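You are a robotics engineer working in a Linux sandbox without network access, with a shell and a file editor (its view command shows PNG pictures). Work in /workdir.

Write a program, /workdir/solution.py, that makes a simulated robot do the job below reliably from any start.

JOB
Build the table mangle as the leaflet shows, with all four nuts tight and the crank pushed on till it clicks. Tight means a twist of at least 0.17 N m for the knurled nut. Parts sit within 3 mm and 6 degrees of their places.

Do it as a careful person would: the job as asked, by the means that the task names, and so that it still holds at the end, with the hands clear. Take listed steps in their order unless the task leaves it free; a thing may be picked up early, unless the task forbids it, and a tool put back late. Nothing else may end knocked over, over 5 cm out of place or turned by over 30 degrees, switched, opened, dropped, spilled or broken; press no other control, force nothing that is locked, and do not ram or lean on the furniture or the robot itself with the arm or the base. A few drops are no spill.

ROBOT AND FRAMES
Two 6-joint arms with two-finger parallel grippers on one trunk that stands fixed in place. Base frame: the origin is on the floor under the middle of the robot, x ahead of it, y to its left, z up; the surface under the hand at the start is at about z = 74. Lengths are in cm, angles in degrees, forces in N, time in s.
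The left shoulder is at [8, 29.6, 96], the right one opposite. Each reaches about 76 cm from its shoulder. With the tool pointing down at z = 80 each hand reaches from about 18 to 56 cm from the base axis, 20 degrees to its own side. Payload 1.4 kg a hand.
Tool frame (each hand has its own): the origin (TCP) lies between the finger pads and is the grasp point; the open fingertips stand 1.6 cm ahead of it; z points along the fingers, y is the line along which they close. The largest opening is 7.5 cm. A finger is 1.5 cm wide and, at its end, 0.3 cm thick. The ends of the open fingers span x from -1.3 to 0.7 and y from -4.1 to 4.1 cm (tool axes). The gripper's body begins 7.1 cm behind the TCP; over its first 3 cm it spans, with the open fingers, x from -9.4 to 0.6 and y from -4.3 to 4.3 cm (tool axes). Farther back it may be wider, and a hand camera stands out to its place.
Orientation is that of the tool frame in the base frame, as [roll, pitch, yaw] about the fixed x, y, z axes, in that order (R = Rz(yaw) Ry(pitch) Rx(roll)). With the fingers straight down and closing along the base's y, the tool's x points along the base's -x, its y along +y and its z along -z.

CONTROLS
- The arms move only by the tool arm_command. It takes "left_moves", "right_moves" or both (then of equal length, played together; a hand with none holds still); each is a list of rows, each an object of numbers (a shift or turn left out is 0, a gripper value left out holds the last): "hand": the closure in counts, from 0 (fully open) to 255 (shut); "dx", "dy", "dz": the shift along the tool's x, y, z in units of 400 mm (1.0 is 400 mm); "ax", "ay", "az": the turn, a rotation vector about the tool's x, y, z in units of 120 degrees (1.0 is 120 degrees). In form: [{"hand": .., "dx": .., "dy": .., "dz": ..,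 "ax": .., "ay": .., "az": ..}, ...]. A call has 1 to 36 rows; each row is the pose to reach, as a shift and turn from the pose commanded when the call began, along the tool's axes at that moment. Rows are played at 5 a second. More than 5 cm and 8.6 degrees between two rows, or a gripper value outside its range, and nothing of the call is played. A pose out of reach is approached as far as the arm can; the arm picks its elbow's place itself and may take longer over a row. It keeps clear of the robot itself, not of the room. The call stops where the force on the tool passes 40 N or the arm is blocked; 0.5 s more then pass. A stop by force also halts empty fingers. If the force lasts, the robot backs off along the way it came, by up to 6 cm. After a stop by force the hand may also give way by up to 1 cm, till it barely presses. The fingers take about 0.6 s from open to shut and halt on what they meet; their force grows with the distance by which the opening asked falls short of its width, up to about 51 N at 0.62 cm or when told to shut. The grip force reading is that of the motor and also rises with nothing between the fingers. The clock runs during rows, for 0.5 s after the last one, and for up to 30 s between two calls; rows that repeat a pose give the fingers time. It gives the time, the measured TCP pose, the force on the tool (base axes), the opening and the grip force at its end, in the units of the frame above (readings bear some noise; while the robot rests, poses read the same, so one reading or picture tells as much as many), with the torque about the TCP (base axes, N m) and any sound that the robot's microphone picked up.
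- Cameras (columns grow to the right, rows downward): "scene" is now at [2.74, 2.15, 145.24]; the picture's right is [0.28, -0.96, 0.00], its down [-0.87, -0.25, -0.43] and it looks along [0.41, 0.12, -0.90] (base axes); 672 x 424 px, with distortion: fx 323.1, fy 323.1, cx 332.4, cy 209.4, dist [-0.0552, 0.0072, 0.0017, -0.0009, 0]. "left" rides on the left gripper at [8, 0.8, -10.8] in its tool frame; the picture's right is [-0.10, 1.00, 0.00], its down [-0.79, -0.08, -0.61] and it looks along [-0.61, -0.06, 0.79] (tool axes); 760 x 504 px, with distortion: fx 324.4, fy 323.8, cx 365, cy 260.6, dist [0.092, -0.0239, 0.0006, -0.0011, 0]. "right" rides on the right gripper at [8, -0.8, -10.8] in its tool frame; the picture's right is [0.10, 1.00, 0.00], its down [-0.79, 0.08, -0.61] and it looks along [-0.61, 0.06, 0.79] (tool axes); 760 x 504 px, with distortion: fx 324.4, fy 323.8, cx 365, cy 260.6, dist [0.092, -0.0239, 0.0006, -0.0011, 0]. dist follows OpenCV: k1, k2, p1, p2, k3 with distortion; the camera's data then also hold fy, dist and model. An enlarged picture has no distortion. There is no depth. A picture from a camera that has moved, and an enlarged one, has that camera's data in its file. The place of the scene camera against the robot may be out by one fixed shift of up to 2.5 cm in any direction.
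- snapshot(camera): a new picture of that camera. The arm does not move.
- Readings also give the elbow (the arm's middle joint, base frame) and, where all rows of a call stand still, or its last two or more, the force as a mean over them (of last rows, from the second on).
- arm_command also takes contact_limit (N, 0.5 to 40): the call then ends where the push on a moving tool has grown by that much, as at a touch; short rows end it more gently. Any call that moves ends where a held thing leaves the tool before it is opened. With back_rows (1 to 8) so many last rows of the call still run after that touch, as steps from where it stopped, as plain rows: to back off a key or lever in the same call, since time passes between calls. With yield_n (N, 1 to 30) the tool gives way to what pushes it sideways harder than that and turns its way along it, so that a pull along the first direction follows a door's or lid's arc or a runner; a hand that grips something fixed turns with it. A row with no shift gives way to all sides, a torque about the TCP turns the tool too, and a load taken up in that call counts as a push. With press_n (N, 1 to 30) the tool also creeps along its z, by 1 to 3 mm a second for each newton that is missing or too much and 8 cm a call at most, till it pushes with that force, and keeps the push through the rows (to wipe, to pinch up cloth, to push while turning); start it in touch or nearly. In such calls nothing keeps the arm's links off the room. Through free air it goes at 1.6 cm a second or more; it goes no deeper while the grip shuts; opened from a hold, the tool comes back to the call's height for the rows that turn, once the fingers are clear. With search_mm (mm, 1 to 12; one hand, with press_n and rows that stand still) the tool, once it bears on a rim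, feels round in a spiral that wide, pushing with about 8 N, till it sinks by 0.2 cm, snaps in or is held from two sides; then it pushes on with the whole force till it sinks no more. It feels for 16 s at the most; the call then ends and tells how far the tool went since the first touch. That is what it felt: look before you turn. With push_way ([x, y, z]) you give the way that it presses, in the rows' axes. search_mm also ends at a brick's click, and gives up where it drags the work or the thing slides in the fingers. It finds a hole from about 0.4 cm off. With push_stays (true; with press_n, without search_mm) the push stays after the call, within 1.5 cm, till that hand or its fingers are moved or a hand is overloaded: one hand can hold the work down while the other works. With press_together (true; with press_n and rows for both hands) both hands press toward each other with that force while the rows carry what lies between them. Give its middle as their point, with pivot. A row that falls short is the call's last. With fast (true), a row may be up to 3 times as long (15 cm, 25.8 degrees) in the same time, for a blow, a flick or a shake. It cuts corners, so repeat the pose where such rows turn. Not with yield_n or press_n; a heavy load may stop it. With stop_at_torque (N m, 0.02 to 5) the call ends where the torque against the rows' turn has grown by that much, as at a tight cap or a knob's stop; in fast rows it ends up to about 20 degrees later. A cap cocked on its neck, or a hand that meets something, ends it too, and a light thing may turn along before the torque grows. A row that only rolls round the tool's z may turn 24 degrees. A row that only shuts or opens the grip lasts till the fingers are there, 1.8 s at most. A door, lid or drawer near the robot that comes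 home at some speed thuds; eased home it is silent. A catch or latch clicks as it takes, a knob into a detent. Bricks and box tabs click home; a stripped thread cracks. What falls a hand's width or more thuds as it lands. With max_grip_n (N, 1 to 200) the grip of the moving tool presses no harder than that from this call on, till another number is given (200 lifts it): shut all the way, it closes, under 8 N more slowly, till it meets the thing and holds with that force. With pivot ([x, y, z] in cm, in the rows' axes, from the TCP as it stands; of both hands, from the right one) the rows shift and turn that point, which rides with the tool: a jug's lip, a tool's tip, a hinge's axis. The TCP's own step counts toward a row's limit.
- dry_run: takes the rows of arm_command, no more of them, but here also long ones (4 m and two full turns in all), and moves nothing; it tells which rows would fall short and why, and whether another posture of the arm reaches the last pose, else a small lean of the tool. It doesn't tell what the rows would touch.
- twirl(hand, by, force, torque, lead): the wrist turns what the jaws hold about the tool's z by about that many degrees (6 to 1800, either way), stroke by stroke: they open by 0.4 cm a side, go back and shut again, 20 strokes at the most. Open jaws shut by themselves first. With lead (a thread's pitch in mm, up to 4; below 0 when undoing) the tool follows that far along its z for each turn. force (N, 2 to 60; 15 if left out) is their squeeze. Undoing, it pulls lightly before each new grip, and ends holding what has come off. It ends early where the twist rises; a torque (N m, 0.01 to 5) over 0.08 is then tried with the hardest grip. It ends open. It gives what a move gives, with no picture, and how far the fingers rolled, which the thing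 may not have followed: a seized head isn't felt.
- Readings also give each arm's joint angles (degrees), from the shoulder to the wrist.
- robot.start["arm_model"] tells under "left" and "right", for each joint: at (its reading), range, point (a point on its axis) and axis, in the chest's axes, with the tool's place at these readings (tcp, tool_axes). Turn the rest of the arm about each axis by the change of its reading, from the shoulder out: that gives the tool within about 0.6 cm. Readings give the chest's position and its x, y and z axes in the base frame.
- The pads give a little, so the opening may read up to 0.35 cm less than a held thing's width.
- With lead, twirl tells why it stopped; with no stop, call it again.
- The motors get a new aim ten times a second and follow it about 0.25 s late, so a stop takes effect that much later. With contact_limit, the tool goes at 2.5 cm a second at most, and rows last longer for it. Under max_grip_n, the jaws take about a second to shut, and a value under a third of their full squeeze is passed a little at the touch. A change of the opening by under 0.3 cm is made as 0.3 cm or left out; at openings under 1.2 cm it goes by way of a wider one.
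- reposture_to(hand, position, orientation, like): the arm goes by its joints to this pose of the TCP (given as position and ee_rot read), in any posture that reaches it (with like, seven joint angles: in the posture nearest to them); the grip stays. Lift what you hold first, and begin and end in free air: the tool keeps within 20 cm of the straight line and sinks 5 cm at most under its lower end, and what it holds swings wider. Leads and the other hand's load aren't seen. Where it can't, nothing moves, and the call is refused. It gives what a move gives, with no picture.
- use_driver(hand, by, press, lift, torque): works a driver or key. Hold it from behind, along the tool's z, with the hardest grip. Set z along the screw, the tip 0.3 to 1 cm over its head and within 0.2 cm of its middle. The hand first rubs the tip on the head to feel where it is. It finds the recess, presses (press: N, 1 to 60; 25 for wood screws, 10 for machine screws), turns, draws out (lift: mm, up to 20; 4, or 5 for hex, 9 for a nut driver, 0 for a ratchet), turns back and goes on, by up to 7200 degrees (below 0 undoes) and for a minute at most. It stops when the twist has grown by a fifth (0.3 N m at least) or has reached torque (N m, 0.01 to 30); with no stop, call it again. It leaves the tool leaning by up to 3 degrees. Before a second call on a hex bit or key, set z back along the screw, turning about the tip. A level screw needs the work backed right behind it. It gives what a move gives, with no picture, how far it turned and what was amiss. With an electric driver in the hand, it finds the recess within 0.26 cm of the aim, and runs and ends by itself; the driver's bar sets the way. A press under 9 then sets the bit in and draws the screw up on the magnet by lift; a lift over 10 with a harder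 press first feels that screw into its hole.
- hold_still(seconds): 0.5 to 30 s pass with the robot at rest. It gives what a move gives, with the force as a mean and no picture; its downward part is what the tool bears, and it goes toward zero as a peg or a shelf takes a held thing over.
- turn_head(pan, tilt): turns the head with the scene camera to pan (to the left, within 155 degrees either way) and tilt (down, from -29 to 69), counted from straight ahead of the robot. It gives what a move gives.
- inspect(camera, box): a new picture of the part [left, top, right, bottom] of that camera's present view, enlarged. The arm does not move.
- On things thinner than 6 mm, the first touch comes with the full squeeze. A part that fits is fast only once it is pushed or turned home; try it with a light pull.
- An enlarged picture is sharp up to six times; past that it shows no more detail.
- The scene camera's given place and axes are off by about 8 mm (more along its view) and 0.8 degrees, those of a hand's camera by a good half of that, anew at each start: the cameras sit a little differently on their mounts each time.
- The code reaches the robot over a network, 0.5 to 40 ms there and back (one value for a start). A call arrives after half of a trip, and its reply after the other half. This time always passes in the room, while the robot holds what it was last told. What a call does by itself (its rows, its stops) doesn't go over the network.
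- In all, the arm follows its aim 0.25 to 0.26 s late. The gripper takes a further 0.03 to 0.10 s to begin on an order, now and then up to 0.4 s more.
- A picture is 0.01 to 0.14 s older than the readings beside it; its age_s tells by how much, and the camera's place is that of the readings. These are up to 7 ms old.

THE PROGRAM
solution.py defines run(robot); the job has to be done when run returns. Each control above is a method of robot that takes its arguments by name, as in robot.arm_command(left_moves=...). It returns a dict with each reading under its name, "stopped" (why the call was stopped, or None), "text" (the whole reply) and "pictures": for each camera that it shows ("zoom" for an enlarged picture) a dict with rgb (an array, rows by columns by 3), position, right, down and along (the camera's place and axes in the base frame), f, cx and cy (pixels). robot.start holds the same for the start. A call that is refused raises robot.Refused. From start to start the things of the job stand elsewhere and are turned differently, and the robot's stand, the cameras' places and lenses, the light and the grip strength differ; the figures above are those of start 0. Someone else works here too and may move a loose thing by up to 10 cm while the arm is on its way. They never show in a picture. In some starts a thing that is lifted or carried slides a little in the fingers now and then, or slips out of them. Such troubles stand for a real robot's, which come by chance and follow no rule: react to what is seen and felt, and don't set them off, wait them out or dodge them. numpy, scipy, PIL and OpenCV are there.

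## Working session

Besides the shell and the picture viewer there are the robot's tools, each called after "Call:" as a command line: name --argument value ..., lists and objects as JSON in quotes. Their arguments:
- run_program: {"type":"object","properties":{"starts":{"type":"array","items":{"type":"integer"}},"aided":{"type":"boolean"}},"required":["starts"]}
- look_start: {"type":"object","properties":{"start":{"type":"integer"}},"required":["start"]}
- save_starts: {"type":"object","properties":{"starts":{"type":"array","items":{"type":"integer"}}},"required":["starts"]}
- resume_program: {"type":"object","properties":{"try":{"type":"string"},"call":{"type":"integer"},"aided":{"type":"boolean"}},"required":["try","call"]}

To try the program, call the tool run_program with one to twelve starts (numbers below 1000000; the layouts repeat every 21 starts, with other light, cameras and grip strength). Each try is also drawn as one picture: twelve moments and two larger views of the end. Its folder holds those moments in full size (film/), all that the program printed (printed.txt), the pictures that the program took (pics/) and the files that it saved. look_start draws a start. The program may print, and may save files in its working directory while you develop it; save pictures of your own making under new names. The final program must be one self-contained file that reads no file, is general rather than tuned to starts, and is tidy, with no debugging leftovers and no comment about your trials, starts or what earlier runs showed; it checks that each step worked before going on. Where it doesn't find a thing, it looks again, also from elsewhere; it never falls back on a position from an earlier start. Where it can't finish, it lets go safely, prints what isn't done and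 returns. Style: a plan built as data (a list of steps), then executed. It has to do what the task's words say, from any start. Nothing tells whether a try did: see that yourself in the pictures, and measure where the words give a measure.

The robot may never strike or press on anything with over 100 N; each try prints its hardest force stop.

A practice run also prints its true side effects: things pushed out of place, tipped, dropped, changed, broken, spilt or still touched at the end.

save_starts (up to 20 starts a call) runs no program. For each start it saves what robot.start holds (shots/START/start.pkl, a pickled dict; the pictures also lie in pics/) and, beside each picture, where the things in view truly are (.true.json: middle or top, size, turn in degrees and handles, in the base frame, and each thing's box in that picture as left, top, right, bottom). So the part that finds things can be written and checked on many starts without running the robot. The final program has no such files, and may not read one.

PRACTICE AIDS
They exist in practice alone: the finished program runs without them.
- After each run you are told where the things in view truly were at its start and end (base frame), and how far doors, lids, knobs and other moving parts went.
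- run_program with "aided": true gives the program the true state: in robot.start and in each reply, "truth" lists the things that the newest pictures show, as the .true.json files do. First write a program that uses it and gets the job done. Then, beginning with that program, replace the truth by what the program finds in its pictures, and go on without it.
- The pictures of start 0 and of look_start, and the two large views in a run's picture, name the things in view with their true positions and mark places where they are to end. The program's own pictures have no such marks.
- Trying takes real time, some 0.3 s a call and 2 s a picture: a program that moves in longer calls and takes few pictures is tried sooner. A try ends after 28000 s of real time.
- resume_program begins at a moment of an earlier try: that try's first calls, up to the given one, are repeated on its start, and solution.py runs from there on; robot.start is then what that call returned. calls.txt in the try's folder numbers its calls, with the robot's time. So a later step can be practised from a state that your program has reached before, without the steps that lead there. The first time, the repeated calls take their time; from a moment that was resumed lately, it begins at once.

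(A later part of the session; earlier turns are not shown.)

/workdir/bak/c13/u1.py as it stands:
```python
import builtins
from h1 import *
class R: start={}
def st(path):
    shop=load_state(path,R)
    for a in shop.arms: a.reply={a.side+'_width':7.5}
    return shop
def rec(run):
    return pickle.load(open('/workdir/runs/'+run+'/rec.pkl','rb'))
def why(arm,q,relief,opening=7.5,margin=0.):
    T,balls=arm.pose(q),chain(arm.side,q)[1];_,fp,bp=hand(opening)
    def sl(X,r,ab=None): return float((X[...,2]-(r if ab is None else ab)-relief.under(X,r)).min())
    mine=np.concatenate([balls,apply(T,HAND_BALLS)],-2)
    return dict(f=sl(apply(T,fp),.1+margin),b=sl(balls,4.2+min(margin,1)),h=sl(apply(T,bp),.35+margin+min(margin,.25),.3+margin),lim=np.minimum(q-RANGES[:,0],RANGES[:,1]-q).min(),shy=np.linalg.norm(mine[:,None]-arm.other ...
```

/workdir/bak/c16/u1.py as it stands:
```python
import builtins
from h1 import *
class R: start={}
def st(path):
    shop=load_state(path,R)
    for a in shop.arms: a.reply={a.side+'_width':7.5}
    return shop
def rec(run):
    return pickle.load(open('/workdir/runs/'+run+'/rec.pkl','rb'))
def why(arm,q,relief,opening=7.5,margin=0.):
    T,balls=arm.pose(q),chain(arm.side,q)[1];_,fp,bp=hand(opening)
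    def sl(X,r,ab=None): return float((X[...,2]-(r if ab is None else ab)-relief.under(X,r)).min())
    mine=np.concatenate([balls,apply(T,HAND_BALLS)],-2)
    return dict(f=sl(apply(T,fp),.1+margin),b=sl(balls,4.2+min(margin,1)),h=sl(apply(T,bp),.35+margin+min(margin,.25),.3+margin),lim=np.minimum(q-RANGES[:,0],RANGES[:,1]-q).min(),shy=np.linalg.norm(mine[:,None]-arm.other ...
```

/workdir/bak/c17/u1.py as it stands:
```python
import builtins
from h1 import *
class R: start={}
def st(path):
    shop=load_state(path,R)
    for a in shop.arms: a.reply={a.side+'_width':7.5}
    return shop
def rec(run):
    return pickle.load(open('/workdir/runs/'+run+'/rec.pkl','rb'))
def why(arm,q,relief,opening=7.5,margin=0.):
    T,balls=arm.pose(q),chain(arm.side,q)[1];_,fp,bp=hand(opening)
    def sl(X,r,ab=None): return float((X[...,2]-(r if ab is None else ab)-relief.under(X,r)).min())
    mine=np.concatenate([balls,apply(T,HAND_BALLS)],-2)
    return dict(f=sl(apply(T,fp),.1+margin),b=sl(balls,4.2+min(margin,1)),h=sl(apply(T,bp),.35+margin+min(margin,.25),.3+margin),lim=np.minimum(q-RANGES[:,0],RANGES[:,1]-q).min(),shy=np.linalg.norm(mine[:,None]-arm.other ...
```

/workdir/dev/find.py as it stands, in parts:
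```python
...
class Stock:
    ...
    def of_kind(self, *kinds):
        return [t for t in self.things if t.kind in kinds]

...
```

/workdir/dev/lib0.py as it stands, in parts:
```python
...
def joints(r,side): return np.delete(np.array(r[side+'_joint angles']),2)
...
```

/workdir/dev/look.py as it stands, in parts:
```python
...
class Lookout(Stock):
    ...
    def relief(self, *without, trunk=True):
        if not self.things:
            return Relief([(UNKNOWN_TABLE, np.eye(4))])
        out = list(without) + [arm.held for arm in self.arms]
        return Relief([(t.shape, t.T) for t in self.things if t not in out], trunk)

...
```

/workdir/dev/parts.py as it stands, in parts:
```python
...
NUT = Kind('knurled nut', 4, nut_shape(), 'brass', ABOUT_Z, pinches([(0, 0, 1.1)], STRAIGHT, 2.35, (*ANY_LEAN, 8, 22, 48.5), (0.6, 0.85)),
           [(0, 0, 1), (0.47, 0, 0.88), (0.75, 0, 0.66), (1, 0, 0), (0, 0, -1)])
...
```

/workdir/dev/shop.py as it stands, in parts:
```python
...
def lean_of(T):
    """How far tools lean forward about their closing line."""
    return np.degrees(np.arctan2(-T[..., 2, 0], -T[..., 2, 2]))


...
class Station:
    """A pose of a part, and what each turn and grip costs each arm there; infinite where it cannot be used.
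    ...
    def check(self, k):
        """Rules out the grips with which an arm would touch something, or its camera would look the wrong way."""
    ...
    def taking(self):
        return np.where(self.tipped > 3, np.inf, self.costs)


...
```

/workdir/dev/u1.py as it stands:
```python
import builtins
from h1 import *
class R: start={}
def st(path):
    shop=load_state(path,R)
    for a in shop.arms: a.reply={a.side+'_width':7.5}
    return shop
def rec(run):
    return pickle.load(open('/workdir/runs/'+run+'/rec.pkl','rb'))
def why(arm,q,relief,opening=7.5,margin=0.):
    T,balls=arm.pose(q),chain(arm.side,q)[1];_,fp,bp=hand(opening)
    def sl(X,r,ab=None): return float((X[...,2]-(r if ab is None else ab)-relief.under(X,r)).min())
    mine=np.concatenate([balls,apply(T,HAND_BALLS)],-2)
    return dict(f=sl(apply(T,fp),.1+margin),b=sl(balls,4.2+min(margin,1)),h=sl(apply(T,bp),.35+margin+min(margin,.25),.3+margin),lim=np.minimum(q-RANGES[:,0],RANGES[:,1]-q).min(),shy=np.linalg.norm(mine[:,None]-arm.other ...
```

View /workdir/pics/m.png

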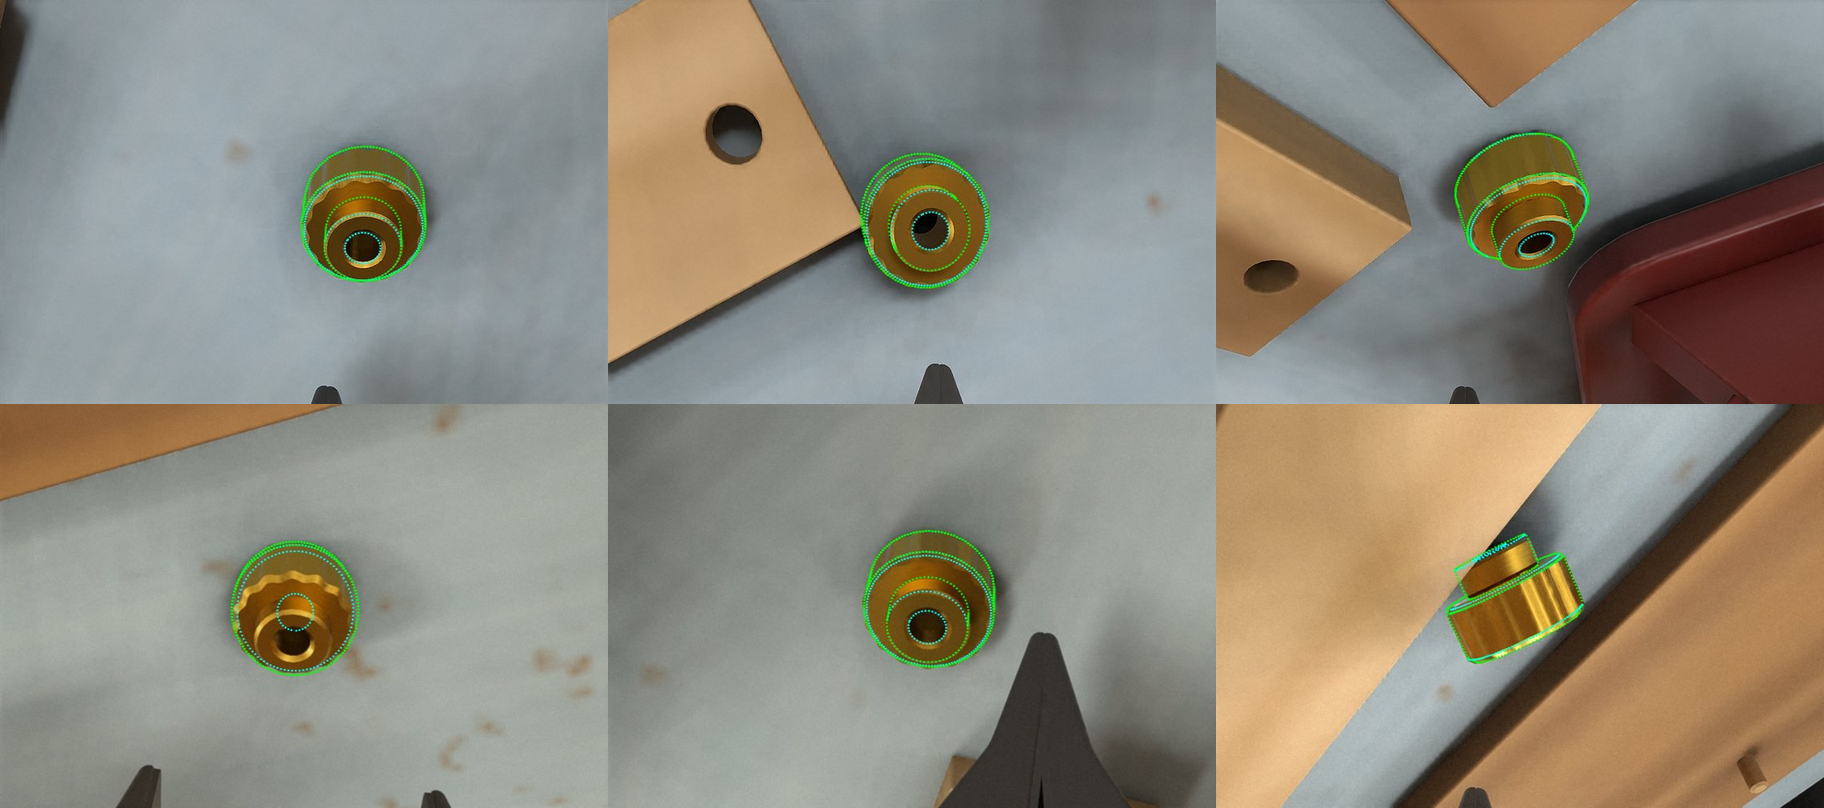

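```bash
cd /workdir/dev; export PYTHONPATH=.:$PYTHONPATH; cat > /tmp/a.py <<'E'
from u1 import *
shop=st('052_start81/state_17.pkl')
for t in shop.things: print(t.kind.name,t.centre,t.place is not None, t.T[:3,2])
t=[t for t in shop.of_kind(NUT) if t.place is None][0]
s=Station(NUT,t.T,shop.arms,shop.relief(t))
print(s.usable.sum(),(s.usable&(s.tipped<=3)).sum(),np.isfinite(s.costs).sum(),np.isfinite(s.taking()).sum())
for k in (0,1): s.check(k)
print(np.isfinite(s.costs).sum(),np.isfinite(s.taking()).sum())
print(len(NUT.grips),sorted(set(np.round(lean_of(NUT.grips)))))
tools=t.T@NUT.turns[:,None]@NUT.grips
for tu,g in zip(*np.nonzero(s.usable&(s.tipped<=3))):
    T=tools[tu,g]
    if abs(T[2,1])<.1:
        a=shop.right;q,room=a.joints(T)
        print(tu,g,lean_of(T),room,why(a,q,shop.relief(t),s.openings[g]), s.costs[:,tu,g])
E
python3 /tmp/a.py; cd ..; W=170 ./L 052_start81 1000 1241 ' (sided|room|rest|side|missing|frame|rock|stroke|held|lower|ERR|align) ' | grep -v ' nut \.' | tail -30
```

```text
frame [39.52 13.03 84.7 ] False [-0. -0.  1.]
leaflet [ 81.65 -31.07  87.12] False [0.   0.04 1.  ]
top rail [39.47 13.02 95.01] True [-0. -0.  1.]
drive roller [38.92 11.77 81.99] True [-0.06  0.03  1.  ]
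top roller [39.51 13.03 86.95] True [-0.01  0.    1.  ]
cradle [55.19 36.38 74.6 ] False [0. 0. 1.]
feed board [ 43.21 -21.58  74.62] False [-0.  0.  1.]
feed board [ 55.15 -34.34  74.62] False [-0.    0.01  1.  ]
peg board [ 32.35 -21.18  74.49] False [-0.01  0.    1.  ]
drip pan [39.57 13.03 76.2 ] True [-0. -0.  1.]
crank [68.19 50.9  75.29] False [-0.03  1.   -0.  ]
knurled nut [31.38  3.07 94.69] True [-0. -0.  1.]
knurled nut [47.57 22.98 94.9 ] True [-0. -0.  1.]
knurled nut [36.59  0.52 94.7 ] True [-0. -0.  1.]
brass bearing [34.01  1.8  89.4 ] True [-0. -0.  1.]
brass bearing [45.   24.25 89.47] True [-0. -0.  1.]
wooden bearing [45.04 24.26 80.53] True [-0. -0.  1.]
wooden bearing [34.05  1.8  80.46] True [-0. -0.  1.]
spring [34.    1.8  91.56] True [-0. -0.  1.]
spring [44.98 24.25 91.63] True [-0. -0.  1.]
knurled nut [51.31 -8.1  74.8 ] False [ 0. -0. -1.]
384 288 188 138
0 0
54 [np.float64(-165.0), np.float64(-150.0), np.float64(-135.0), np.float64(-120.0), np.float64(-105.0), np.float64(-90.0), np.float64(-75.0), np.float64(-60.0), np.float64(-45.0), np.float64(-30.0), np.float64(-15.0), np.float64(-0.0), np.float64(8.0), np.float64(15.0), np.float64(22.0), np.float64(30.0), np.float64(45.0), np.float64(48.0), np.float64(60.0), np.float64(75.0), np.float64(90.0), np.float64(105.0), np.float64(120.0), np.float64(135.0), np.float64(150.0), np.float64(165.0), np.float64(180.0)]
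0 0 15.005757174073834 20.13474833241151 {'f': -0.6191052570971749, 'b': 14.306498356358603, 'h': 6.782378361343248, 'lim': np.float64(46.47091300983739), 'shy': np.float64(29.949837786796333)} [inf inf]
0 1 15.005757174073834 20.215686057335 {'f': -0.37763028592726755, 'b': 14.547703090249712, 'h': 7.0238533188862675, 'lim': np.float64(46.27041630456299), 'shy': np.float64(29.868938394666902)} [inf inf]
0 2 30.00575717407382 29.944545673259533 {'f': -0.6985966414583231, 'b': 12.401267745431866, 'h': 4.005969223796669, 'lim': np.float64(67.7741036030335), 'shy': np.float64(29.209337491596106)} [inf inf]
0 3 30.00575717407382 30.083202370097446 {'f': -0.4821027901703303, 'b': 12.617142309912794, 'h': 4.2224629309418305, 'lim': np.float64(68.25323952735582), 'shy': np.float64(29.147149216718322)} [inf inf]
0 4 45.00575717407383 36.8813149085211 {'f': -0.7032201262287003, 'b': 10.538627858044919, 'h': 0.4195430419918438, 'lim': np.float64(66.94584903474694), 'shy': np.float64(27.81939752265459)} [inf inf]
0 5 45.00575717407383 37.065153337335175 {'f': -0.5264610864112029, 'b': 5.9735474044141625, 'h': 0.598834902673957, 'lim': np.float64(66.86667474278093), 'shy': np.float64(27.681227499364397)} [inf inf]
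0 42 -29.994242825926175 -93.81104596083816 {'f': -0.7872513187531496, 'b': 6.389802412882901, 'h': 2.0236408146525093, 'lim': np.float64(-15.638374468755188), 'shy': np.float64(35.13680611589586)} [inf inf]
0 43 -29.994242825926175 -94.68936719917156 {'f': -0.6077193704731769, 'b': 6.568643190780634, 'h': 2.2031728878453265, 'lim': np.float64(-15.844181574992689), 'shy': np.float64(35.120459515173955)} [inf inf]
0 44 -14.994242825926197 -52.165052909344354 {'f': -1.820829791597248, 'b': 10.254019373469106, 'h': 4.41924837856611, 'lim': np.float64(-4.258735835809773), 'shy': np.float64(33.38740321594496)} [inf inf]
0 45 -14.994242825926197 -52.686905381430904 {'f': -1.6077467781070567, 'b': 10.466776443287415, 'h': 4.63233154229863, 'lim': np.float64(-4.497694375319085), 'shy': np.float64(33.36044494970462)} [inf inf]
0 46 0.005757174073812819 -6.9409514158083425 {'f': -0.5204764382578304, 'b': 13.760878023297337, 'h': 7.149371828258481, 'lim': np.float64(7.6100407772476615), 'shy': np.float64(31.613982572163604)} [inf inf]
0 47 0.005757174073812819 -7.061546057688361 {'f': -0.2755385847157754, 'b': 14.005764257274734, 'h': 7.394309694693646, 'lim': np.float64(7.337690802059981), 'shy': np.float64(31.571358081584382)} [inf inf]
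1 0 15.006544946922652 19.53131133819095 {'f': -0.619053431455967, 'b': 14.31035612039679, 'h': 1.9122034804376682, 'lim': np.float64(43.548521728537274), 'shy': np.float64(29.870112533647596)} [inf inf]
1 1 15.006544946922652 19.59304165080911 {'f': -0.37757933703146307, 'b': 14.551785743705224, 'h': 2.153677472970756, 'lim': np.float64(43.321485393598984), 'shy': np.float64(29.77481532285134)} [inf inf]
1 2 30.00654494692263 28.01187077454403 {'f': -0.6985369306421916, 'b': 12.428418285068773, 'h': 3.822981249464675, 'lim': np.float64(65.70534137981062), 'shy': np.float64(27.93093157530502)} [inf inf]
1 3 30.00654494692263 28.1207787051545 {'f': -0.4820447840859998, 'b': 12.644745907310664, 'h': 4.039473262422234, 'lim': np.float64(66.13051842505806), 'shy': np.float64(27.827193531736956)} [inf inf]
1 4 45.006544946922645 34.031540132798526 {'f': -0.7031530162342676, 'b': 3.5622157431194665, 'h': 0.23581082313462787, 'lim': np.float64(56.4156962441392), 'shy': np.float64(26.024202797641035)} [inf inf]
1 5 45.006544946922645 34.170592936526745 {'f': -0.5263963852026734, 'b': 3.7387948946902156, 'h': 0.41354387497018763, 'lim': np.float64(56.32225355878133), 'shy': np.float64(25.83135287688055)} [inf inf]
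1 42 -29.993455053077366 -79.55340469877916 {'f': -1.329658295601405, 'b': 6.577875779629835, 'h': 1.943790803211101, 'lim': np.float64(-13.096104339266901), 'shy': np.float64(35.19980285667849)} [inf inf]
1 43 -29.993455053077366 -80.34668252396028 {'f': -1.1452762672363832, 'b': 6.760355557222127, 'h': 2.1281729624669907, 'lim': np.float64(-13.317010645281684), 'shy': np.float64(35.145972129501345)} [inf inf]
1 44 -14.99345505307738 -41.7471084152582 {'f': -1.6476059772163438, 'b': 10.45684251110076, 'h': 4.437440901182299, 'lim': np.float64(-2.682778585900664), 'shy': np.float64(34.01633343530025)} [inf inf]
1 45 -14.99345505307738 -42.218407282069506 {'f': -1.4303616542070188, 'b': 10.67409049408694, 'h': 4.655471209007672, 'lim': np.float64(-2.9305089015904144), 'shy': np.float64(33.91634357998185)} [inf inf]
1 46 0.006544946922629188 -2.1252641310697413 {'f': -0.48570473499998457, 'b': 13.795293836779393, 'h': 7.184206296319346, 'lim': np.float64(7.616755975227008), 'shy': np.float64(32.44215979831521)} [inf inf]
1 47 0.006544946922629188 -2.2472505382680197 {'f': -0.23794725293181784, 'b': 14.042998250850545, 'h': 7.431963798047022, 'lim': np.float64(7.341258938926984), 'shy': np.float64(32.39994311831553)} [inf inf]
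2 0 15.006886692457183 18.65656318844978 {'f': -0.6189921215496668, 'b': 14.316012006862309, 'h': -0.7139138188004353, 'lim': np.float64(39.47717947312827), 'shy': np.float64(29.790123097565242)} [inf inf]
2 1 15.006886692457183 18.691004728180946 {'f': -0.3775183972202143, 'b': 14.55770128241248, 'h': -0.4724402185008074, 'lim': np.float64(39.21382333348091), 'shy': np.float64(29.68278495783638)} [inf inf]
2 2 30.006886692457158 25.12160434751763 {'f': -0.6984688937882453, 'b': 12.462219795134658, 'h': -13.96577253335812, 'lim': np.float64(55.860978759388246), 'shy': np.float64(26.907395141856174)} [inf inf]
2 3 30.006886692457158 25.18829205422414 {'f': -0.48197748103940796, 'b': 12.6790757978073, 'h': -13.753120342548911, 'lim': np.float64(55.59800388130372), 'shy': np.float64(26.765174278548752)} [inf inf]
2 4 45.00688669245717 29.588936202389817 {'f': -0.7030797677877274, 'b': 2.1200729119620263, 'h': -19.786495284554064, 'lim': np.float64(48.52228978630663), 'shy': np.float64(24.0708621963029)} [inf inf]
2 5 45.00688669245717 29.66503086128232 {'f': -0.5263241997977559, 'b': 2.2975227369182107, 'h': -19.60883957880783, 'lim': np.float64(48.44749633736245), 'shy': np.float64(23.906173677308484)} [inf inf]
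2 42 -29.99311330754283 -59.29545965372904 {'f': -1.4342436045361637, 'b': 6.898613707656708, 'h': 1.8391882545019627, 'lim': np.float64(-9.252662254658574), 'shy': np.float64(34.63493566981157)} [inf inf]
2 43 -29.99311330754283 -59.967811670685364 {'f': -1.2424984567818598, 'b': 7.086658374428069, 'h': 2.03093506377472, 'lim': np.float64(-9.496151675467445), 'shy': np.float64(34.59344097608027)} [inf inf]
2 44 -14.993113307542847 -27.22089762568288 {'f': -0.583473239032088, 'b': 10.760663305504352, 'h': 4.468348593446365, 'lim': np.float64(-0.4215247132449491), 'shy': np.float64(33.05201792449771)} [inf inf]
2 45 -14.993113307542847 -27.620100459609603 {'f': -0.3581307988199569, 'b': 10.984652910396747, 'h': 4.693691129692326, 'lim': np.float64(-0.681653667131954), 'shy': np.float64(32.98864524714954)} [inf inf]
2 46 0.006886692457159616 6.53206016949247 {'f': -0.47006801923438957, 'b': 13.796945210291781, 'h': 4.609958424097229, 'lim': np.float64(16.233189500639554), 'shy': np.float64(31.043861184944078)} [inf inf]
2 47 0.006886692457159616 6.437158266445712 {'f': -0.22006797208722162, 'b': 14.047343689194747, 'h': 4.859958368500003, 'lim': np.float64(15.832305656385742), 'shy': np.float64(30.938082395777172)} [inf inf]
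3 0 15.0067591212858 17.531110093589753 {'f': -0.619015497304872, 'b': 14.323436724488417, 'h': 0.08083041454915474, 'lim': np.float64(34.48313170568244), 'shy': np.float64(29.16434919204765)} [inf inf]
3 1 15.0067591212858 17.53053620671563 {'f': -0.3775416598154351, 'b': 14.565402184387736, 'h': 0.3232044546382582, 'lim': np.float64(34.17530553121815), 'shy': np.float64(29.00210809129581)} [inf inf]
3 2 30.006759121285782 21.174605967655623 {'f': -0.6984885368863445, 'b': 13.670939023565367, 'h': -3.172890224920465, 'lim': np.float64(42.73086786196552), 'shy': np.float64(25.990639248911243)} [inf inf]
3 3 30.006759121285782 21.185179981767025 {'f': -0.4819968799360055, 'b': 13.888351992728147, 'h': -2.956398645473101, 'lim': np.float64(42.395897327077606), 'shy': np.float64(25.81797773880852)} [inf inf]
3 4 45.00675912128579 23.116594761680563 {'f': -0.7030998789810781, 'b': 3.6709978564501853, 'h': -4.80555552672881, 'lim': np.float64(40.02613899150626), 'shy': np.float64(22.745915093514164)} [inf inf]
3 5 45.00675912128579 23.110718506016955 {'f': -0.5263439701468826, 'b': 3.8493723462825926, 'h': -4.302886559102475, 'lim': np.float64(39.743268490492), 'shy': np.float64(22.532027599280145)} [inf inf]
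3 42 -29.99324087871421 -33.50949830399543 {'f': -1.2389258592464785, 'b': 7.245339271440329, 'h': 1.721180270223428, 'lim': np.float64(-3.9673857288196928), 'shy': np.float64(34.383283047151394)} [inf inf]
3 43 -29.99324087871421 -34.026246253438046 {'f': -1.0368515511545127, 'b': 7.444343335035569, 'h': 1.9232545781411403, 'lim': np.float64(-4.240895098759708), 'shy': np.float64(34.40824924504687)} [inf inf]
3 44 -14.993240878714232 -9.199629965763734 {'f': -0.5365350013635322, 'b': 11.165700347245533, 'h': 4.515239068870983, 'lim': np.float64(2.490446504698454), 'shy': np.float64(31.704433966250743)} [inf inf]
3 45 -14.993240878714232 -9.5064864368332 {'f': -0.30137064522452306, 'b': 11.398903230909198, 'h': 4.750403444035086, 'lim': np.float64(2.2147516452867677), 'shy': np.float64(31.668650751586863)} [inf inf]
3 46 0.006759121285776776 11.071937685419165 {'f': -0.47009722521670483, 'b': 13.77943433620716, 'h': 4.609953642685923, 'lim': np.float64(22.020445081929864), 'shy': np.float64(29.809566334264836)} [inf inf]
3 47 0.006759121285776776 11.013773112799296 {'f': -0.22009722207000948, 'b': 14.029868974232926, 'h': 4.859953595749246, 'lim': np.float64(21.66100781476807), 'shy': np.float64(29.699391685657655)} [inf inf]
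4 0 15.006170927172315 16.195982073392422 {'f': -0.6190703940093272, 'b': 14.332367348273749, 'h': 6.782430089094831, 'lim': np.float64(28.881146412122582), 'shy': np.float64(27.857502382072887)} [inf inf]
4 1 15.006170927172315 16.152876593341254 {'f': -0.3775958808035398, 'b': 14.574605757342596, 'h': 7.02390456452045, 'lim': np.float64(28.521819824760726), 'shy': np.float64(27.67826945659075)} [inf inf]
4 2 30.006170927172292 15.946537617834206 {'f': -0.698541956010672, 'b': 13.617284102282397, 'h': 3.8042501801140673, 'lim': np.float64(26.147131584116977), 'shy': np.float64(25.450064948086823)} [inf inf]
4 3 30.006170927172292 15.875671898103187 {'f': -0.48204900475056434, 'b': 13.825518105635183, 'h': 4.0207430933370745, 'lim': np.float64(25.98546005309865), 'shy': np.float64(25.26395493787272)} [inf inf]
4 4 45.006170927172306 13.451463066174634 {'f': -0.7031547874964303, 'b': 3.74443782254086, 'h': 0.2119930119343536, 'lim': np.float64(19.0725684636204), 'shy': np.float64(22.058129855002875)} [inf inf]
4 5 45.006170927172306 13.303864209973366 {'f': -0.5263970263867037, 'b': 3.9236409995529584, 'h': 0.38875076849033974, 'lim': np.float64(18.799355036276012), 'shy': np.float64(21.816438080996896)} [inf inf]
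4 42 -29.993829072827698 -3.006465352940154 {'f': -0.4948997820551, 'b': 7.519762280672296, 'h': 0.4545292949263171, 'lim': np.float64(2.8443586892490202), 'shy': np.float64(33.86049097990987)} [inf inf]
4 43 -29.993829072827698 -3.3320709452177084 {'f': -0.2788838613543163, 'b': 7.731411822103212, 'h': 0.6705451866596377, 'lim': np.float64(2.5352633996044602), 'shy': np.float64(33.899078564249315)} [inf inf]
4 44 -14.993829072827717 10.620982195551 {'f': -0.5091126448817533, 'b': 11.592425721788416, 'h': 4.542494991592108, 'lim': np.float64(19.817319047869987), 'shy': np.float64(31.018816947893843)} [inf inf]
4 45 -14.993829072827717 10.52702338992407 {'f': -0.2676241764385736, 'b': 11.832074366322871, 'h': 4.783983440048473, 'lim': np.float64(19.404036177712015), 'shy': np.float64(30.981517138606268)} [inf inf]
4 46 0.006170927172291994 14.593135122717396 {'f': -0.4701551362122416, 'b': 13.762892290675993, 'h': 7.199728690613981, 'lim': np.float64(26.497481155918862), 'shy': np.float64(28.918688641644334)} [inf inf]
4 47 0.006170927172291994 14.547370437403709 {'f': -0.22015512187374497, 'b': 14.013367001087488, 'h': 7.4497286734406885, 'lim': np.float64(26.14748217422963), 'shy': np.float64(28.80510666948574)} [inf inf]
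5 0 15.005162194570751 14.716595169081566 {'f': -0.619114834956008, 'b': 13.984234352316605, 'h': 6.782361459414091, 'lim': np.float64(16.192887854712325), 'shy': np.float64(27.18568605545433)} [inf inf]
5 1 15.005162194570751 14.623452797551158 {'f': -0.3776391676720863, 'b': 14.224627934667438, 'h': 7.023837094288311, 'lim': np.float64(16.120226443733515), 'shy': np.float64(26.997244445672692)} [inf inf]
5 2 30.005162194570733 8.288469117194335 {'f': -0.6985869192041321, 'b': 12.649156690510367, 'h': 5.0120185549218945, 'lim': np.float64(9.315153270980005), 'shy': np.float64(25.474789412020808)} [inf inf]
5 3 30.005162194570733 8.010848509070595 {'f': -0.4820917387170738, 'b': 12.859297768760683, 'h': 5.228513753763778, 'lim': np.float64(8.956217591089725), 'shy': np.float64(25.290490717689423)} [inf inf]
5 4 45.00516219457074 -13.265434150097803 {'f': -0.7257046259686177, 'b': 9.66020161709109, 'h': 0.3310485023793319, 'lim': np.float64(-9.01931881839009), 'shy': np.float64(22.431114007910125)} [inf inf]
< truncated lines 90-248 >
...1.422673399336038)} [inf inf]
18 44 -15.003801666937663 -18.57775652575225 {'f': -0.5623565345576509, 'b': 11.039625302335821, 'h': 4.487275158361143, 'lim': np.float64(0.8843035447032435), 'shy': np.float64(23.468516243727603)} [inf inf]
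18 45 -15.003801666937663 -18.929229157207544 {'f': -0.332413884285117, 'b': 11.268634059820826, 'h': 4.717217848194338, 'lim': np.float64(0.6173442651020196), 'shy': np.float64(23.32851956525099)} [inf inf]
18 46 -0.003801666937654817 8.813205173797751 {'f': -0.47016248458280074, 'b': 13.818214017136853, 'h': 7.1989755747425335, 'lim': np.float64(18.961005333995004), 'shy': np.float64(26.22068517971341)} [inf inf]
18 47 -0.003801666937654817 8.741540731387767 {'f': -0.22016248638573188, 'b': 14.068620970822451, 'h': 7.4489756207362205, 'lim': np.float64(18.587428734968285), 'shy': np.float64(26.148190872062838)} [inf inf]
19 0 14.997817938018951 18.96820993198092 {'f': -0.6191343221008481, 'b': 14.312394229705745, 'h': 6.782529576671905, 'lim': np.float64(41.2118306196574), 'shy': np.float64(30.092166050600877)} [inf inf]
19 1 14.997817938018951 19.01647643428155 {'f': -0.37765039781687904, 'b': 14.553395784168004, 'h': 7.024013463993256, 'lim': np.float64(40.96629580522691), 'shy': np.float64(30.08297841415958)} [inf inf]
19 2 29.99781793801893 26.51381606342062 {'f': -0.6986579039360379, 'b': 13.582409906694437, 'h': 3.793489170353496, 'lim': np.float64(60.94695208870809), 'shy': np.float64(33.96212956184172)} [inf inf]
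19 3 29.99781793801893 26.60169394498418 {'f': -0.48214674760043863, 'b': 13.797929241983411, 'h': 4.010000217049637, 'lim': np.float64(60.71354215705223), 'shy': np.float64(34.04219845815841)} [inf inf]
19 4 44.99781793801894 31.837756242020095 {'f': -0.7033155503957147, 'b': 10.486370863730755, 'h': 0.2004433204569409, 'lim': np.float64(50.68398096587029), 'shy': np.float64(35.86988039367767)} [inf inf]
19 5 44.99781793801894 31.945241053633065 {'f': -0.5265320543535665, 'b': 10.66186615411226, 'h': 0.37644089894155286, 'lim': np.float64(50.595407647236534), 'shy': np.float64(35.93739397506452)} [inf inf]
19 42 -30.002182061981067 -69.86232406482787 {'f': -7.08317604979888, 'b': 6.827490357454536, 'h': -5.970847503187855, 'lim': np.float64(-11.287538547784877), 'shy': np.float64(23.34567450121427)} [inf inf]
19 43 -30.002182061981067 -70.5943944701861 {'f': -6.895385225733008, 'b': 7.013491454129948, 'h': -5.783056675283774, 'lim': np.float64(-11.518408619364337), 'shy': np.float64(23.244485340103818)} [inf inf]
19 44 -15.002182061981083 -34.93989502041427 {'f': -1.7779402520321668, 'b': 10.668467145830675, 'h': 4.4490569294572, 'lim': np.float64(-1.6887464786133677), 'shy': np.float64(24.829318535037153)} [inf inf]
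19 45 -15.002182061981083 -35.374577749610864 {'f': -1.5565487352044727, 'b': 10.88936983736923, 'h': 4.670448516986667, 'lim': np.float64(-1.9417980449375705), 'shy': np.float64(24.706219630612754)} [inf inf]
19 46 -0.0021820619810743506 2.446568135380451 {'f': -0.4701993026940272, 'b': 13.832364642662554, 'h': 7.199179435159181, 'lim': np.float64(10.867403151256966), 'shy': np.float64(26.89584666938041)} [inf inf]
19 47 -0.0021820619810743506 2.1995402810211373 {'f': -0.22019930047287062, 'b': 14.082822489437689, 'h': 7.449179541174914, 'lim': np.float64(10.274639305847572), 'shy': np.float64(26.825181839560415)} [inf inf]
20 0 14.999586246897058 19.756152994178045 {'f': -0.6191622258101575, 'b': 14.307750752007479, 'h': 6.782425246570739, 'lim': np.float64(44.85597877416396), 'shy': np.float64(30.102625059892024)} [inf inf]
20 1 14.999586246897058 19.828020830812754 {'f': -0.3776803023578168, 'b': 14.548652566834619, 'h': 7.0239071358830785, 'lim': np.float64(44.642545401578325), 'shy': np.float64(30.082074384229877)} [inf inf]
20 2 29.999586246897042 28.97574911924666 {'f': -0.6986806222256092, 'b': 12.374927562354571, 'h': 3.7950686722141427, 'lim': np.float64(66.70162163279372), 'shy': np.float64(33.4947233411801)} [inf inf]
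20 3 29.999586246897042 29.1001054646895 {'f': -0.48217332039486394, 'b': 12.590228260903672, 'h': 4.010004205029574, 'lim': np.float64(67.1579705936713), 'shy': np.float64(33.52319200476972)} [inf inf]
20 4 44.99958624689705 35.51291118592427 {'f': -0.7033311544748528, 'b': 10.462816126811461, 'h': 0.20042543612908048, 'lim': np.float64(59.949906306160614), 'shy': np.float64(35.81500128220883)} [inf inf]
20 5 44.99958624689705 35.67521337188464 {'f': -0.526553085063199, 'b': 10.637901864630848, 'h': 0.37699739655074893, 'lim': np.float64(59.85769609236591), 'shy': np.float64(35.861526845205994)} [inf inf]
20 42 -30.000413753102954 -87.24061695650983 {'f': -1.3024155126349086, 'b': 6.546640417306634, 'h': 1.984278689104272, 'lim': np.float64(-14.472775017535398), 'shy': np.float64(25.52452804472225)} [inf inf]
20 43 -30.000413753102954 -88.07746697432094 {'f': -1.1207103759527968, 'b': 6.7277614605083755, 'h': 2.1659838785268306, 'lim': np.float64(-14.685041203329988), 'shy': np.float64(25.44433765659013)} [inf inf]
20 44 -15.000413753102972 -47.47760793734233 {'f': -1.7996851166995924, 'b': 10.3954837730073, 'h': 4.425515303098862, 'lim': np.float64(-3.5917085880282684), 'shy': np.float64(26.464602481685823)} [inf inf]
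20 45 -15.000413753102972 -47.97466592204296 {'f': -1.584386915015628, 'b': 10.610622939258121, 'h': 4.640792246249461, 'lim': np.float64(-3.8342841949444733), 'shy': np.float64(26.358970863128707)} [inf inf]
20 46 -0.00041375310296389776 -4.970922431669976 {'f': -0.506425332241335, 'b': 13.792694495744456, 'h': 7.163236400908218, 'lim': np.float64(7.505692588956379), 'shy': np.float64(27.77208226857477)} [inf inf]
20 47 -0.00041375310296389776 -5.092116985723976 {'f': -0.2603421972616218, 'b': 14.038714160487515, 'h': 7.409319636964128, 'lim': np.float64(7.232067283353814), 'shy': np.float64(27.7038108670317)} [inf inf]
21 0 15.001382752366148 20.269752059827944 {'f': -0.619173484630366, 'b': 14.304938314146582, 'h': 6.782354447019372, 'lim': np.float64(47.28070685048471), 'shy': np.float64(30.096238058182482)} [inf inf]
21 1 15.001382752366148 20.35688822900369 {'f': -0.3776935907725516, 'b': 14.545811280173453, 'h': 7.023834310782306, 'lim': np.float64(47.08876487385608), 'shy': np.float64(30.062071394571404)} [inf inf]
21 2 30.00138275236613 30.50992947254308 {'f': -0.6986862229782105, 'b': 12.369698628499691, 'h': 3.8042525449372135, 'lim': np.float64(68.3310662804997), 'shy': np.float64(32.8042186654971)} [inf inf]
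21 3 30.00138275236613 30.65807849236173 {'f': -0.4821828401657484, 'b': 12.584928287853927, 'h': 4.020755804508951, 'lim': np.float64(68.82352305777911), 'shy': np.float64(32.81159584358082)} [inf inf]
21 4 45.00138275236614 37.727413040165054 {'f': -0.7033303296167759, 'b': 10.464298199086485, 'h': 0.21446596232034665, 'lim': np.float64(66.92068228779613), 'shy': np.float64(34.86292093552192)} [inf inf]
21 5 45.00138275236614 37.92561461100236 {'f': -0.5265577998228537, 'b': 10.639237929414037, 'h': 0.39045254247089645, 'lim': np.float64(66.42517836070286), 'shy': np.float64(34.88139271465773)} [inf inf]
21 42 -29.99861724763386 -98.47536750747383 {'f': -1.234641156911934, 'b': 6.379018556902054, 'h': 2.0495715714079665, 'lim': np.float64(-16.431861262119327), 'shy': np.float64(27.97843995342728)} [inf inf]
21 43 -29.99861724763386 -99.3802685655221 {'f': -1.0561014410222072, 'b': 6.5570720634412965, 'h': 2.227552566651042, 'lim': np.float64(-16.632683290854416), 'shy': np.float64(27.92105100198014)} [inf inf]
21 44 -14.998617247633883 -55.687111645114896 {'f': -1.8100437888349887, 'b': 10.219364438234066, 'h': 4.412949710479694, 'lim': np.float64(-4.803990964194867), 'shy': np.float64(28.266864612362692)} [inf inf]
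21 45 -14.998617247633883 -56.22459049368024 {'f': -1.598583380309364, 'b': 10.430894225737163, 'h': 4.624410232210522, 'lim': np.float64(-5.039832490297371), 'shy': np.float64(28.19884212248582)} [inf inf]
21 46 0.0013827523661263388 -8.712286108616468 {'f': -0.5331146269098497, 'b': 13.759498912030594, 'h': 7.136630032142463, 'lim': np.float64(7.54070242194733), 'shy': np.float64(28.772485773459916)} [inf inf]
21 47 0.0013827523661263388 -8.832397936342772 {'f': -0.28919814250527054, 'b': 14.003357384892979, 'h': 7.380546502932802, 'lim': np.float64(7.2694940793914355), 'shy': np.float64(28.706592062683672)} [inf inf]
22 0 15.003085025544138 20.50448044450259 {'f': -0.6191673175053438, 'b': 14.303833968916663, 'h': 6.782321950425654, 'lim': np.float64(48.37775738852169), 'shy': np.float64(30.06842509141438)} [inf inf]
22 1 15.003085025544138 20.598272865249406 {'f': -0.3776893437093207, 'b': 14.544750707845722, 'h': 7.023799898895035, 'lim': np.float64(48.1954061683956), 'shy': np.float64(30.01909063530312)} [inf inf]
22 2 30.003085025544117 31.171596374192642 {'f': -0.6986737507308192, 'b': 12.371836364861736, 'h': 3.820815892675867, 'lim': np.float64(69.02279102906425), 'shy': np.float64(31.719848313821746)} [inf inf]
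22 3 30.003085025544117 31.330224885863448 {'f': -0.48217408303521836, 'b': 12.587144729598421, 'h': 4.037315435520199, 'lim': np.float64(69.53116205459759), 'shy': np.float64(31.646007175120737)} [inf inf]
22 4 45.003085025544124 38.66542790834065 {'f': -0.7033114498787256, 'b': 10.477790378121114, 'h': 0.41754233075323555, 'lim': np.float64(64.57564511735715), 'shy': np.float64(32.473074038342304)} [inf inf]
22 5 45.003085025544124 38.87949470498578 {'f': -0.5265441835542077, 'b': 10.652828606778371, 'h': 0.5941569026340972, 'lim': np.float64(64.04047812574431), 'shy': np.float64(32.44502095025181)} [inf inf]
22 42 -29.996914974455873 -103.35509444871104 {'f': -1.2021788289514888, 'b': 6.301287910455471, 'h': 2.0791742130871285, 'lim': np.float64(-17.26087706020637), 'shy': np.float64(30.60278647354994)} [inf inf]
22 43 -29.996914974455873 -104.28989513172769 {'f': -1.025764593666736, 'b': 6.477958074599428, 'h': 2.2555885535165316, 'lim': np.float64(-17.456919247814326), 'shy': np.float64(30.563812138890654)} [inf inf]
22 44 -14.996914974455894 -59.26224595393353 {'f': -1.8141908634599275, 'b': 10.137504872722346, 'h': 4.408357607434283, 'lim': np.float64(-5.3198771141514385), 'shy': np.float64(29.969240461363032)} [inf inf]
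22 45 -14.996914974455894 -59.817475335050176 {'f': -1.6043483907987053, 'b': 10.347457138922522, 'h': 4.618200205165493, 'lim': np.float64(-5.5528529804872875), 'shy': np.float64(29.9164021765919)} [inf inf]
22 46 0.00308502554411539 -10.325602737112888 {'f': -0.5444643033125232, 'b': 13.742832743023826, 'h': 7.125292942165913, 'lim': np.float64(7.570654851415355), 'shy': np.float64(29.7421787909141)} [inf inf]
22 47 0.00308502554411539 -10.445248855750776 {'f': -0.30147036722902953, 'b': 13.985772520776763, 'h': 7.368286876362163, 'lim': np.float64(7.300475171344672), 'shy': np.float64(29.698042945585822)} [inf inf]
23 0 15.004577059325296 20.4595487527905 {'f': -0.6191440775891977, 'b': 14.304352203943893, 'h': 6.782330047299951, 'lim': np.float64(48.103858811566944), 'shy': np.float64(30.018460127908355)} [inf inf]
23 1 15.004577059325296 20.551254621429017 {'f': -0.3776677830521322, 'b': 14.545382089808498, 'h': 7.023806321888657, 'lim': np.float64(47.91858642368365), 'shy': np.float64(29.953231219211354)} [inf inf]
23 2 30.004577059325282 30.985356916678246 {'f': -0.6986433454876391, 'b': 12.383526360828412, 'h': 4.005951480855174, 'lim': np.float64(68.84413905774161), 'shy': np.float64(30.437593038868613)} [inf inf]
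23 3 30.004577059325282 31.14077736508715 {'f': -0.48214692992549146, 'b': 12.595911141342569, 'h': 4.222447768897936, 'lim': np.float64(69.34806503356913), 'shy': np.float64(30.3250591796382)} [inf inf]
23 4 45.004577059325285 38.38936255854557 {'f': -0.7032742482985412, 'b': 10.505128286834065, 'h': 0.41611617077809626, 'lim': np.float64(65.26580849184484), 'shy': np.float64(30.06778809813954)} [inf inf]
23 5 45.004577059325285 38.59855527027647 {'f': -0.5265115873321804, 'b': 10.680481802109568, 'h': 0.5929779056463929, 'lim': np.float64(64.74282671251758), 'shy': np.float64(29.986709632366193)} [inf inf]
23 42 -29.995422940674715 -101.79191072791389 {'f': -0.7428058555366874, 'b': 6.303562739868582, 'h': 2.0702694009956275, 'lim': np.float64(-17.001911330051612), 'shy': np.float64(32.898545883572986)} [inf inf]
23 43 -29.995422940674715 -102.71777361364036 {'f': -0.5658833788099571, 'b': 6.480491639939444, 'h': 2.2471919919802446, 'lim': np.float64(-17.199578279190106), 'shy': np.float64(32.86056766382546)} [inf inf]
23 44 -14.995422940674734 -58.07456088116771 {'f': -1.8309699824293801, 'b': 10.14866257076008, 'h': 4.410304169930541, 'lim': np.float64(-5.138297694461372), 'shy': np.float64(31.70168107391244)} [inf inf]
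23 45 -14.995422940674734 -58.62455231040036 {'f': -1.6205916783398777, 'b': 10.359017699157661, 'h': 4.620682613988862, 'lim': np.float64(-5.372315025282816), 'shy': np.float64(31.662078003917117)} [inf inf]
23 46 0.004577059325273019 -9.724458814006539 {'f': -0.540222069272204, 'b': 13.74326007010842, 'h': 7.129573740017463, 'lim': np.float64(7.594221318866062), 'shy': np.float64(30.696773601581967)} [inf inf]
23 47 0.004577059325273019 -9.844267067916974 {'f': -0.2968850614528975, 'b': 13.986545072787905, 'h': 7.372910753446504, 'lim': np.float64(7.323658197442157), 'shy': np.float64(30.653502388561883)} [inf inf]
c1023 collar True .02
c1023 collar True .02
c1028 gripped nut 2.19 56.10 [-.06 .05 -.05 -.08 -.10 -.25]
c1104 in? [-.68 -.06 -.03 -.03 .49 .13]
c1105 wiggle nut [-.17 1.31 -.02 -.28 -.55 -.07] [-1.30 -.20 -1.70]
c1106 wiggle nut [.02 -.98 .06 -.24 -.13 .13] [2.70 .30 0]
c1107 TROUBLE the nut has missed its pin
c1114 legs nut 1 2.29 left leans 22.00 21.88 [36.00 38.00 74.80] [47.68 23.30 94.64]
c1117 collar True .03
c1117 collar True .03
c1122 gripped nut 2.19 55.90 [-.06 -.01 .11 .10 -.27 .16]
c1143 in? [-.10 -.03 .08 -.04 2.22 -.06]
c1144 wiggle nut [-.23 .30 .10 1.85 -.43 -.37] [5.20 -4.70 -1.00]
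c1145 wiggle nut [.18 -.10 -.11 -1.87 .79 .22] [-5.60 5.30 -2.30]
c1147 stud -.07 [1.10 -.70 10.10]
c1153 verify .51 (-.05 .09 3.10)
c1154   TRUE nut [12.46 2.96 20.90] -40 tilt 0 [20.10 21.70]
c1154   TRUE nut [12.49 -2.81 20.90] -3.00 tilt 0 [20.10 21.70]
c1154   TRUE nut [-12.49 2.81 21.50] -166.00 tilt 0 [20.70 22.30]
c1155 STATE 16 t=1894 real=2970 cpu=296 MB=617
c1155 STEP 17 tighten nut
c1208 REPLY arm_command {'max_grip_n': 25.0, 'stop_at_torque': .18} t: 2073.2 | stopped in row 9 (left hand): the torque grew by the amount asked; the commanded pose is n
c1223 twists [.11 .13 .17 .29 .23 .21 .23 .17 .09 .10 .13 .20]
c1226 REPLY arm_command {'max_grip_n': 25.0, 'stop_at_torque': .18} t: 2098.6 | stopped in row 4 (left hand): the torque grew by the amount asked; the commanded pose is n
c1236 twists [.20 .29 .36 .33 .29 .50]
c1240   TRUE nut [12.46 2.96 20.90] -40 tilt 0 [20.10 21.70]
c1240   TRUE nut [12.49 -2.81 20.90] -3.00 tilt 0 [20.10 21.70]
c1240   TRUE nut [-12.49 2.81 20.90] 173.00 tilt 0 [20.10 21.70]
c1241 STATE 17 t=2112 real=3376 cpu=299 MB=617
c1241 STEP 18 fit nut
```

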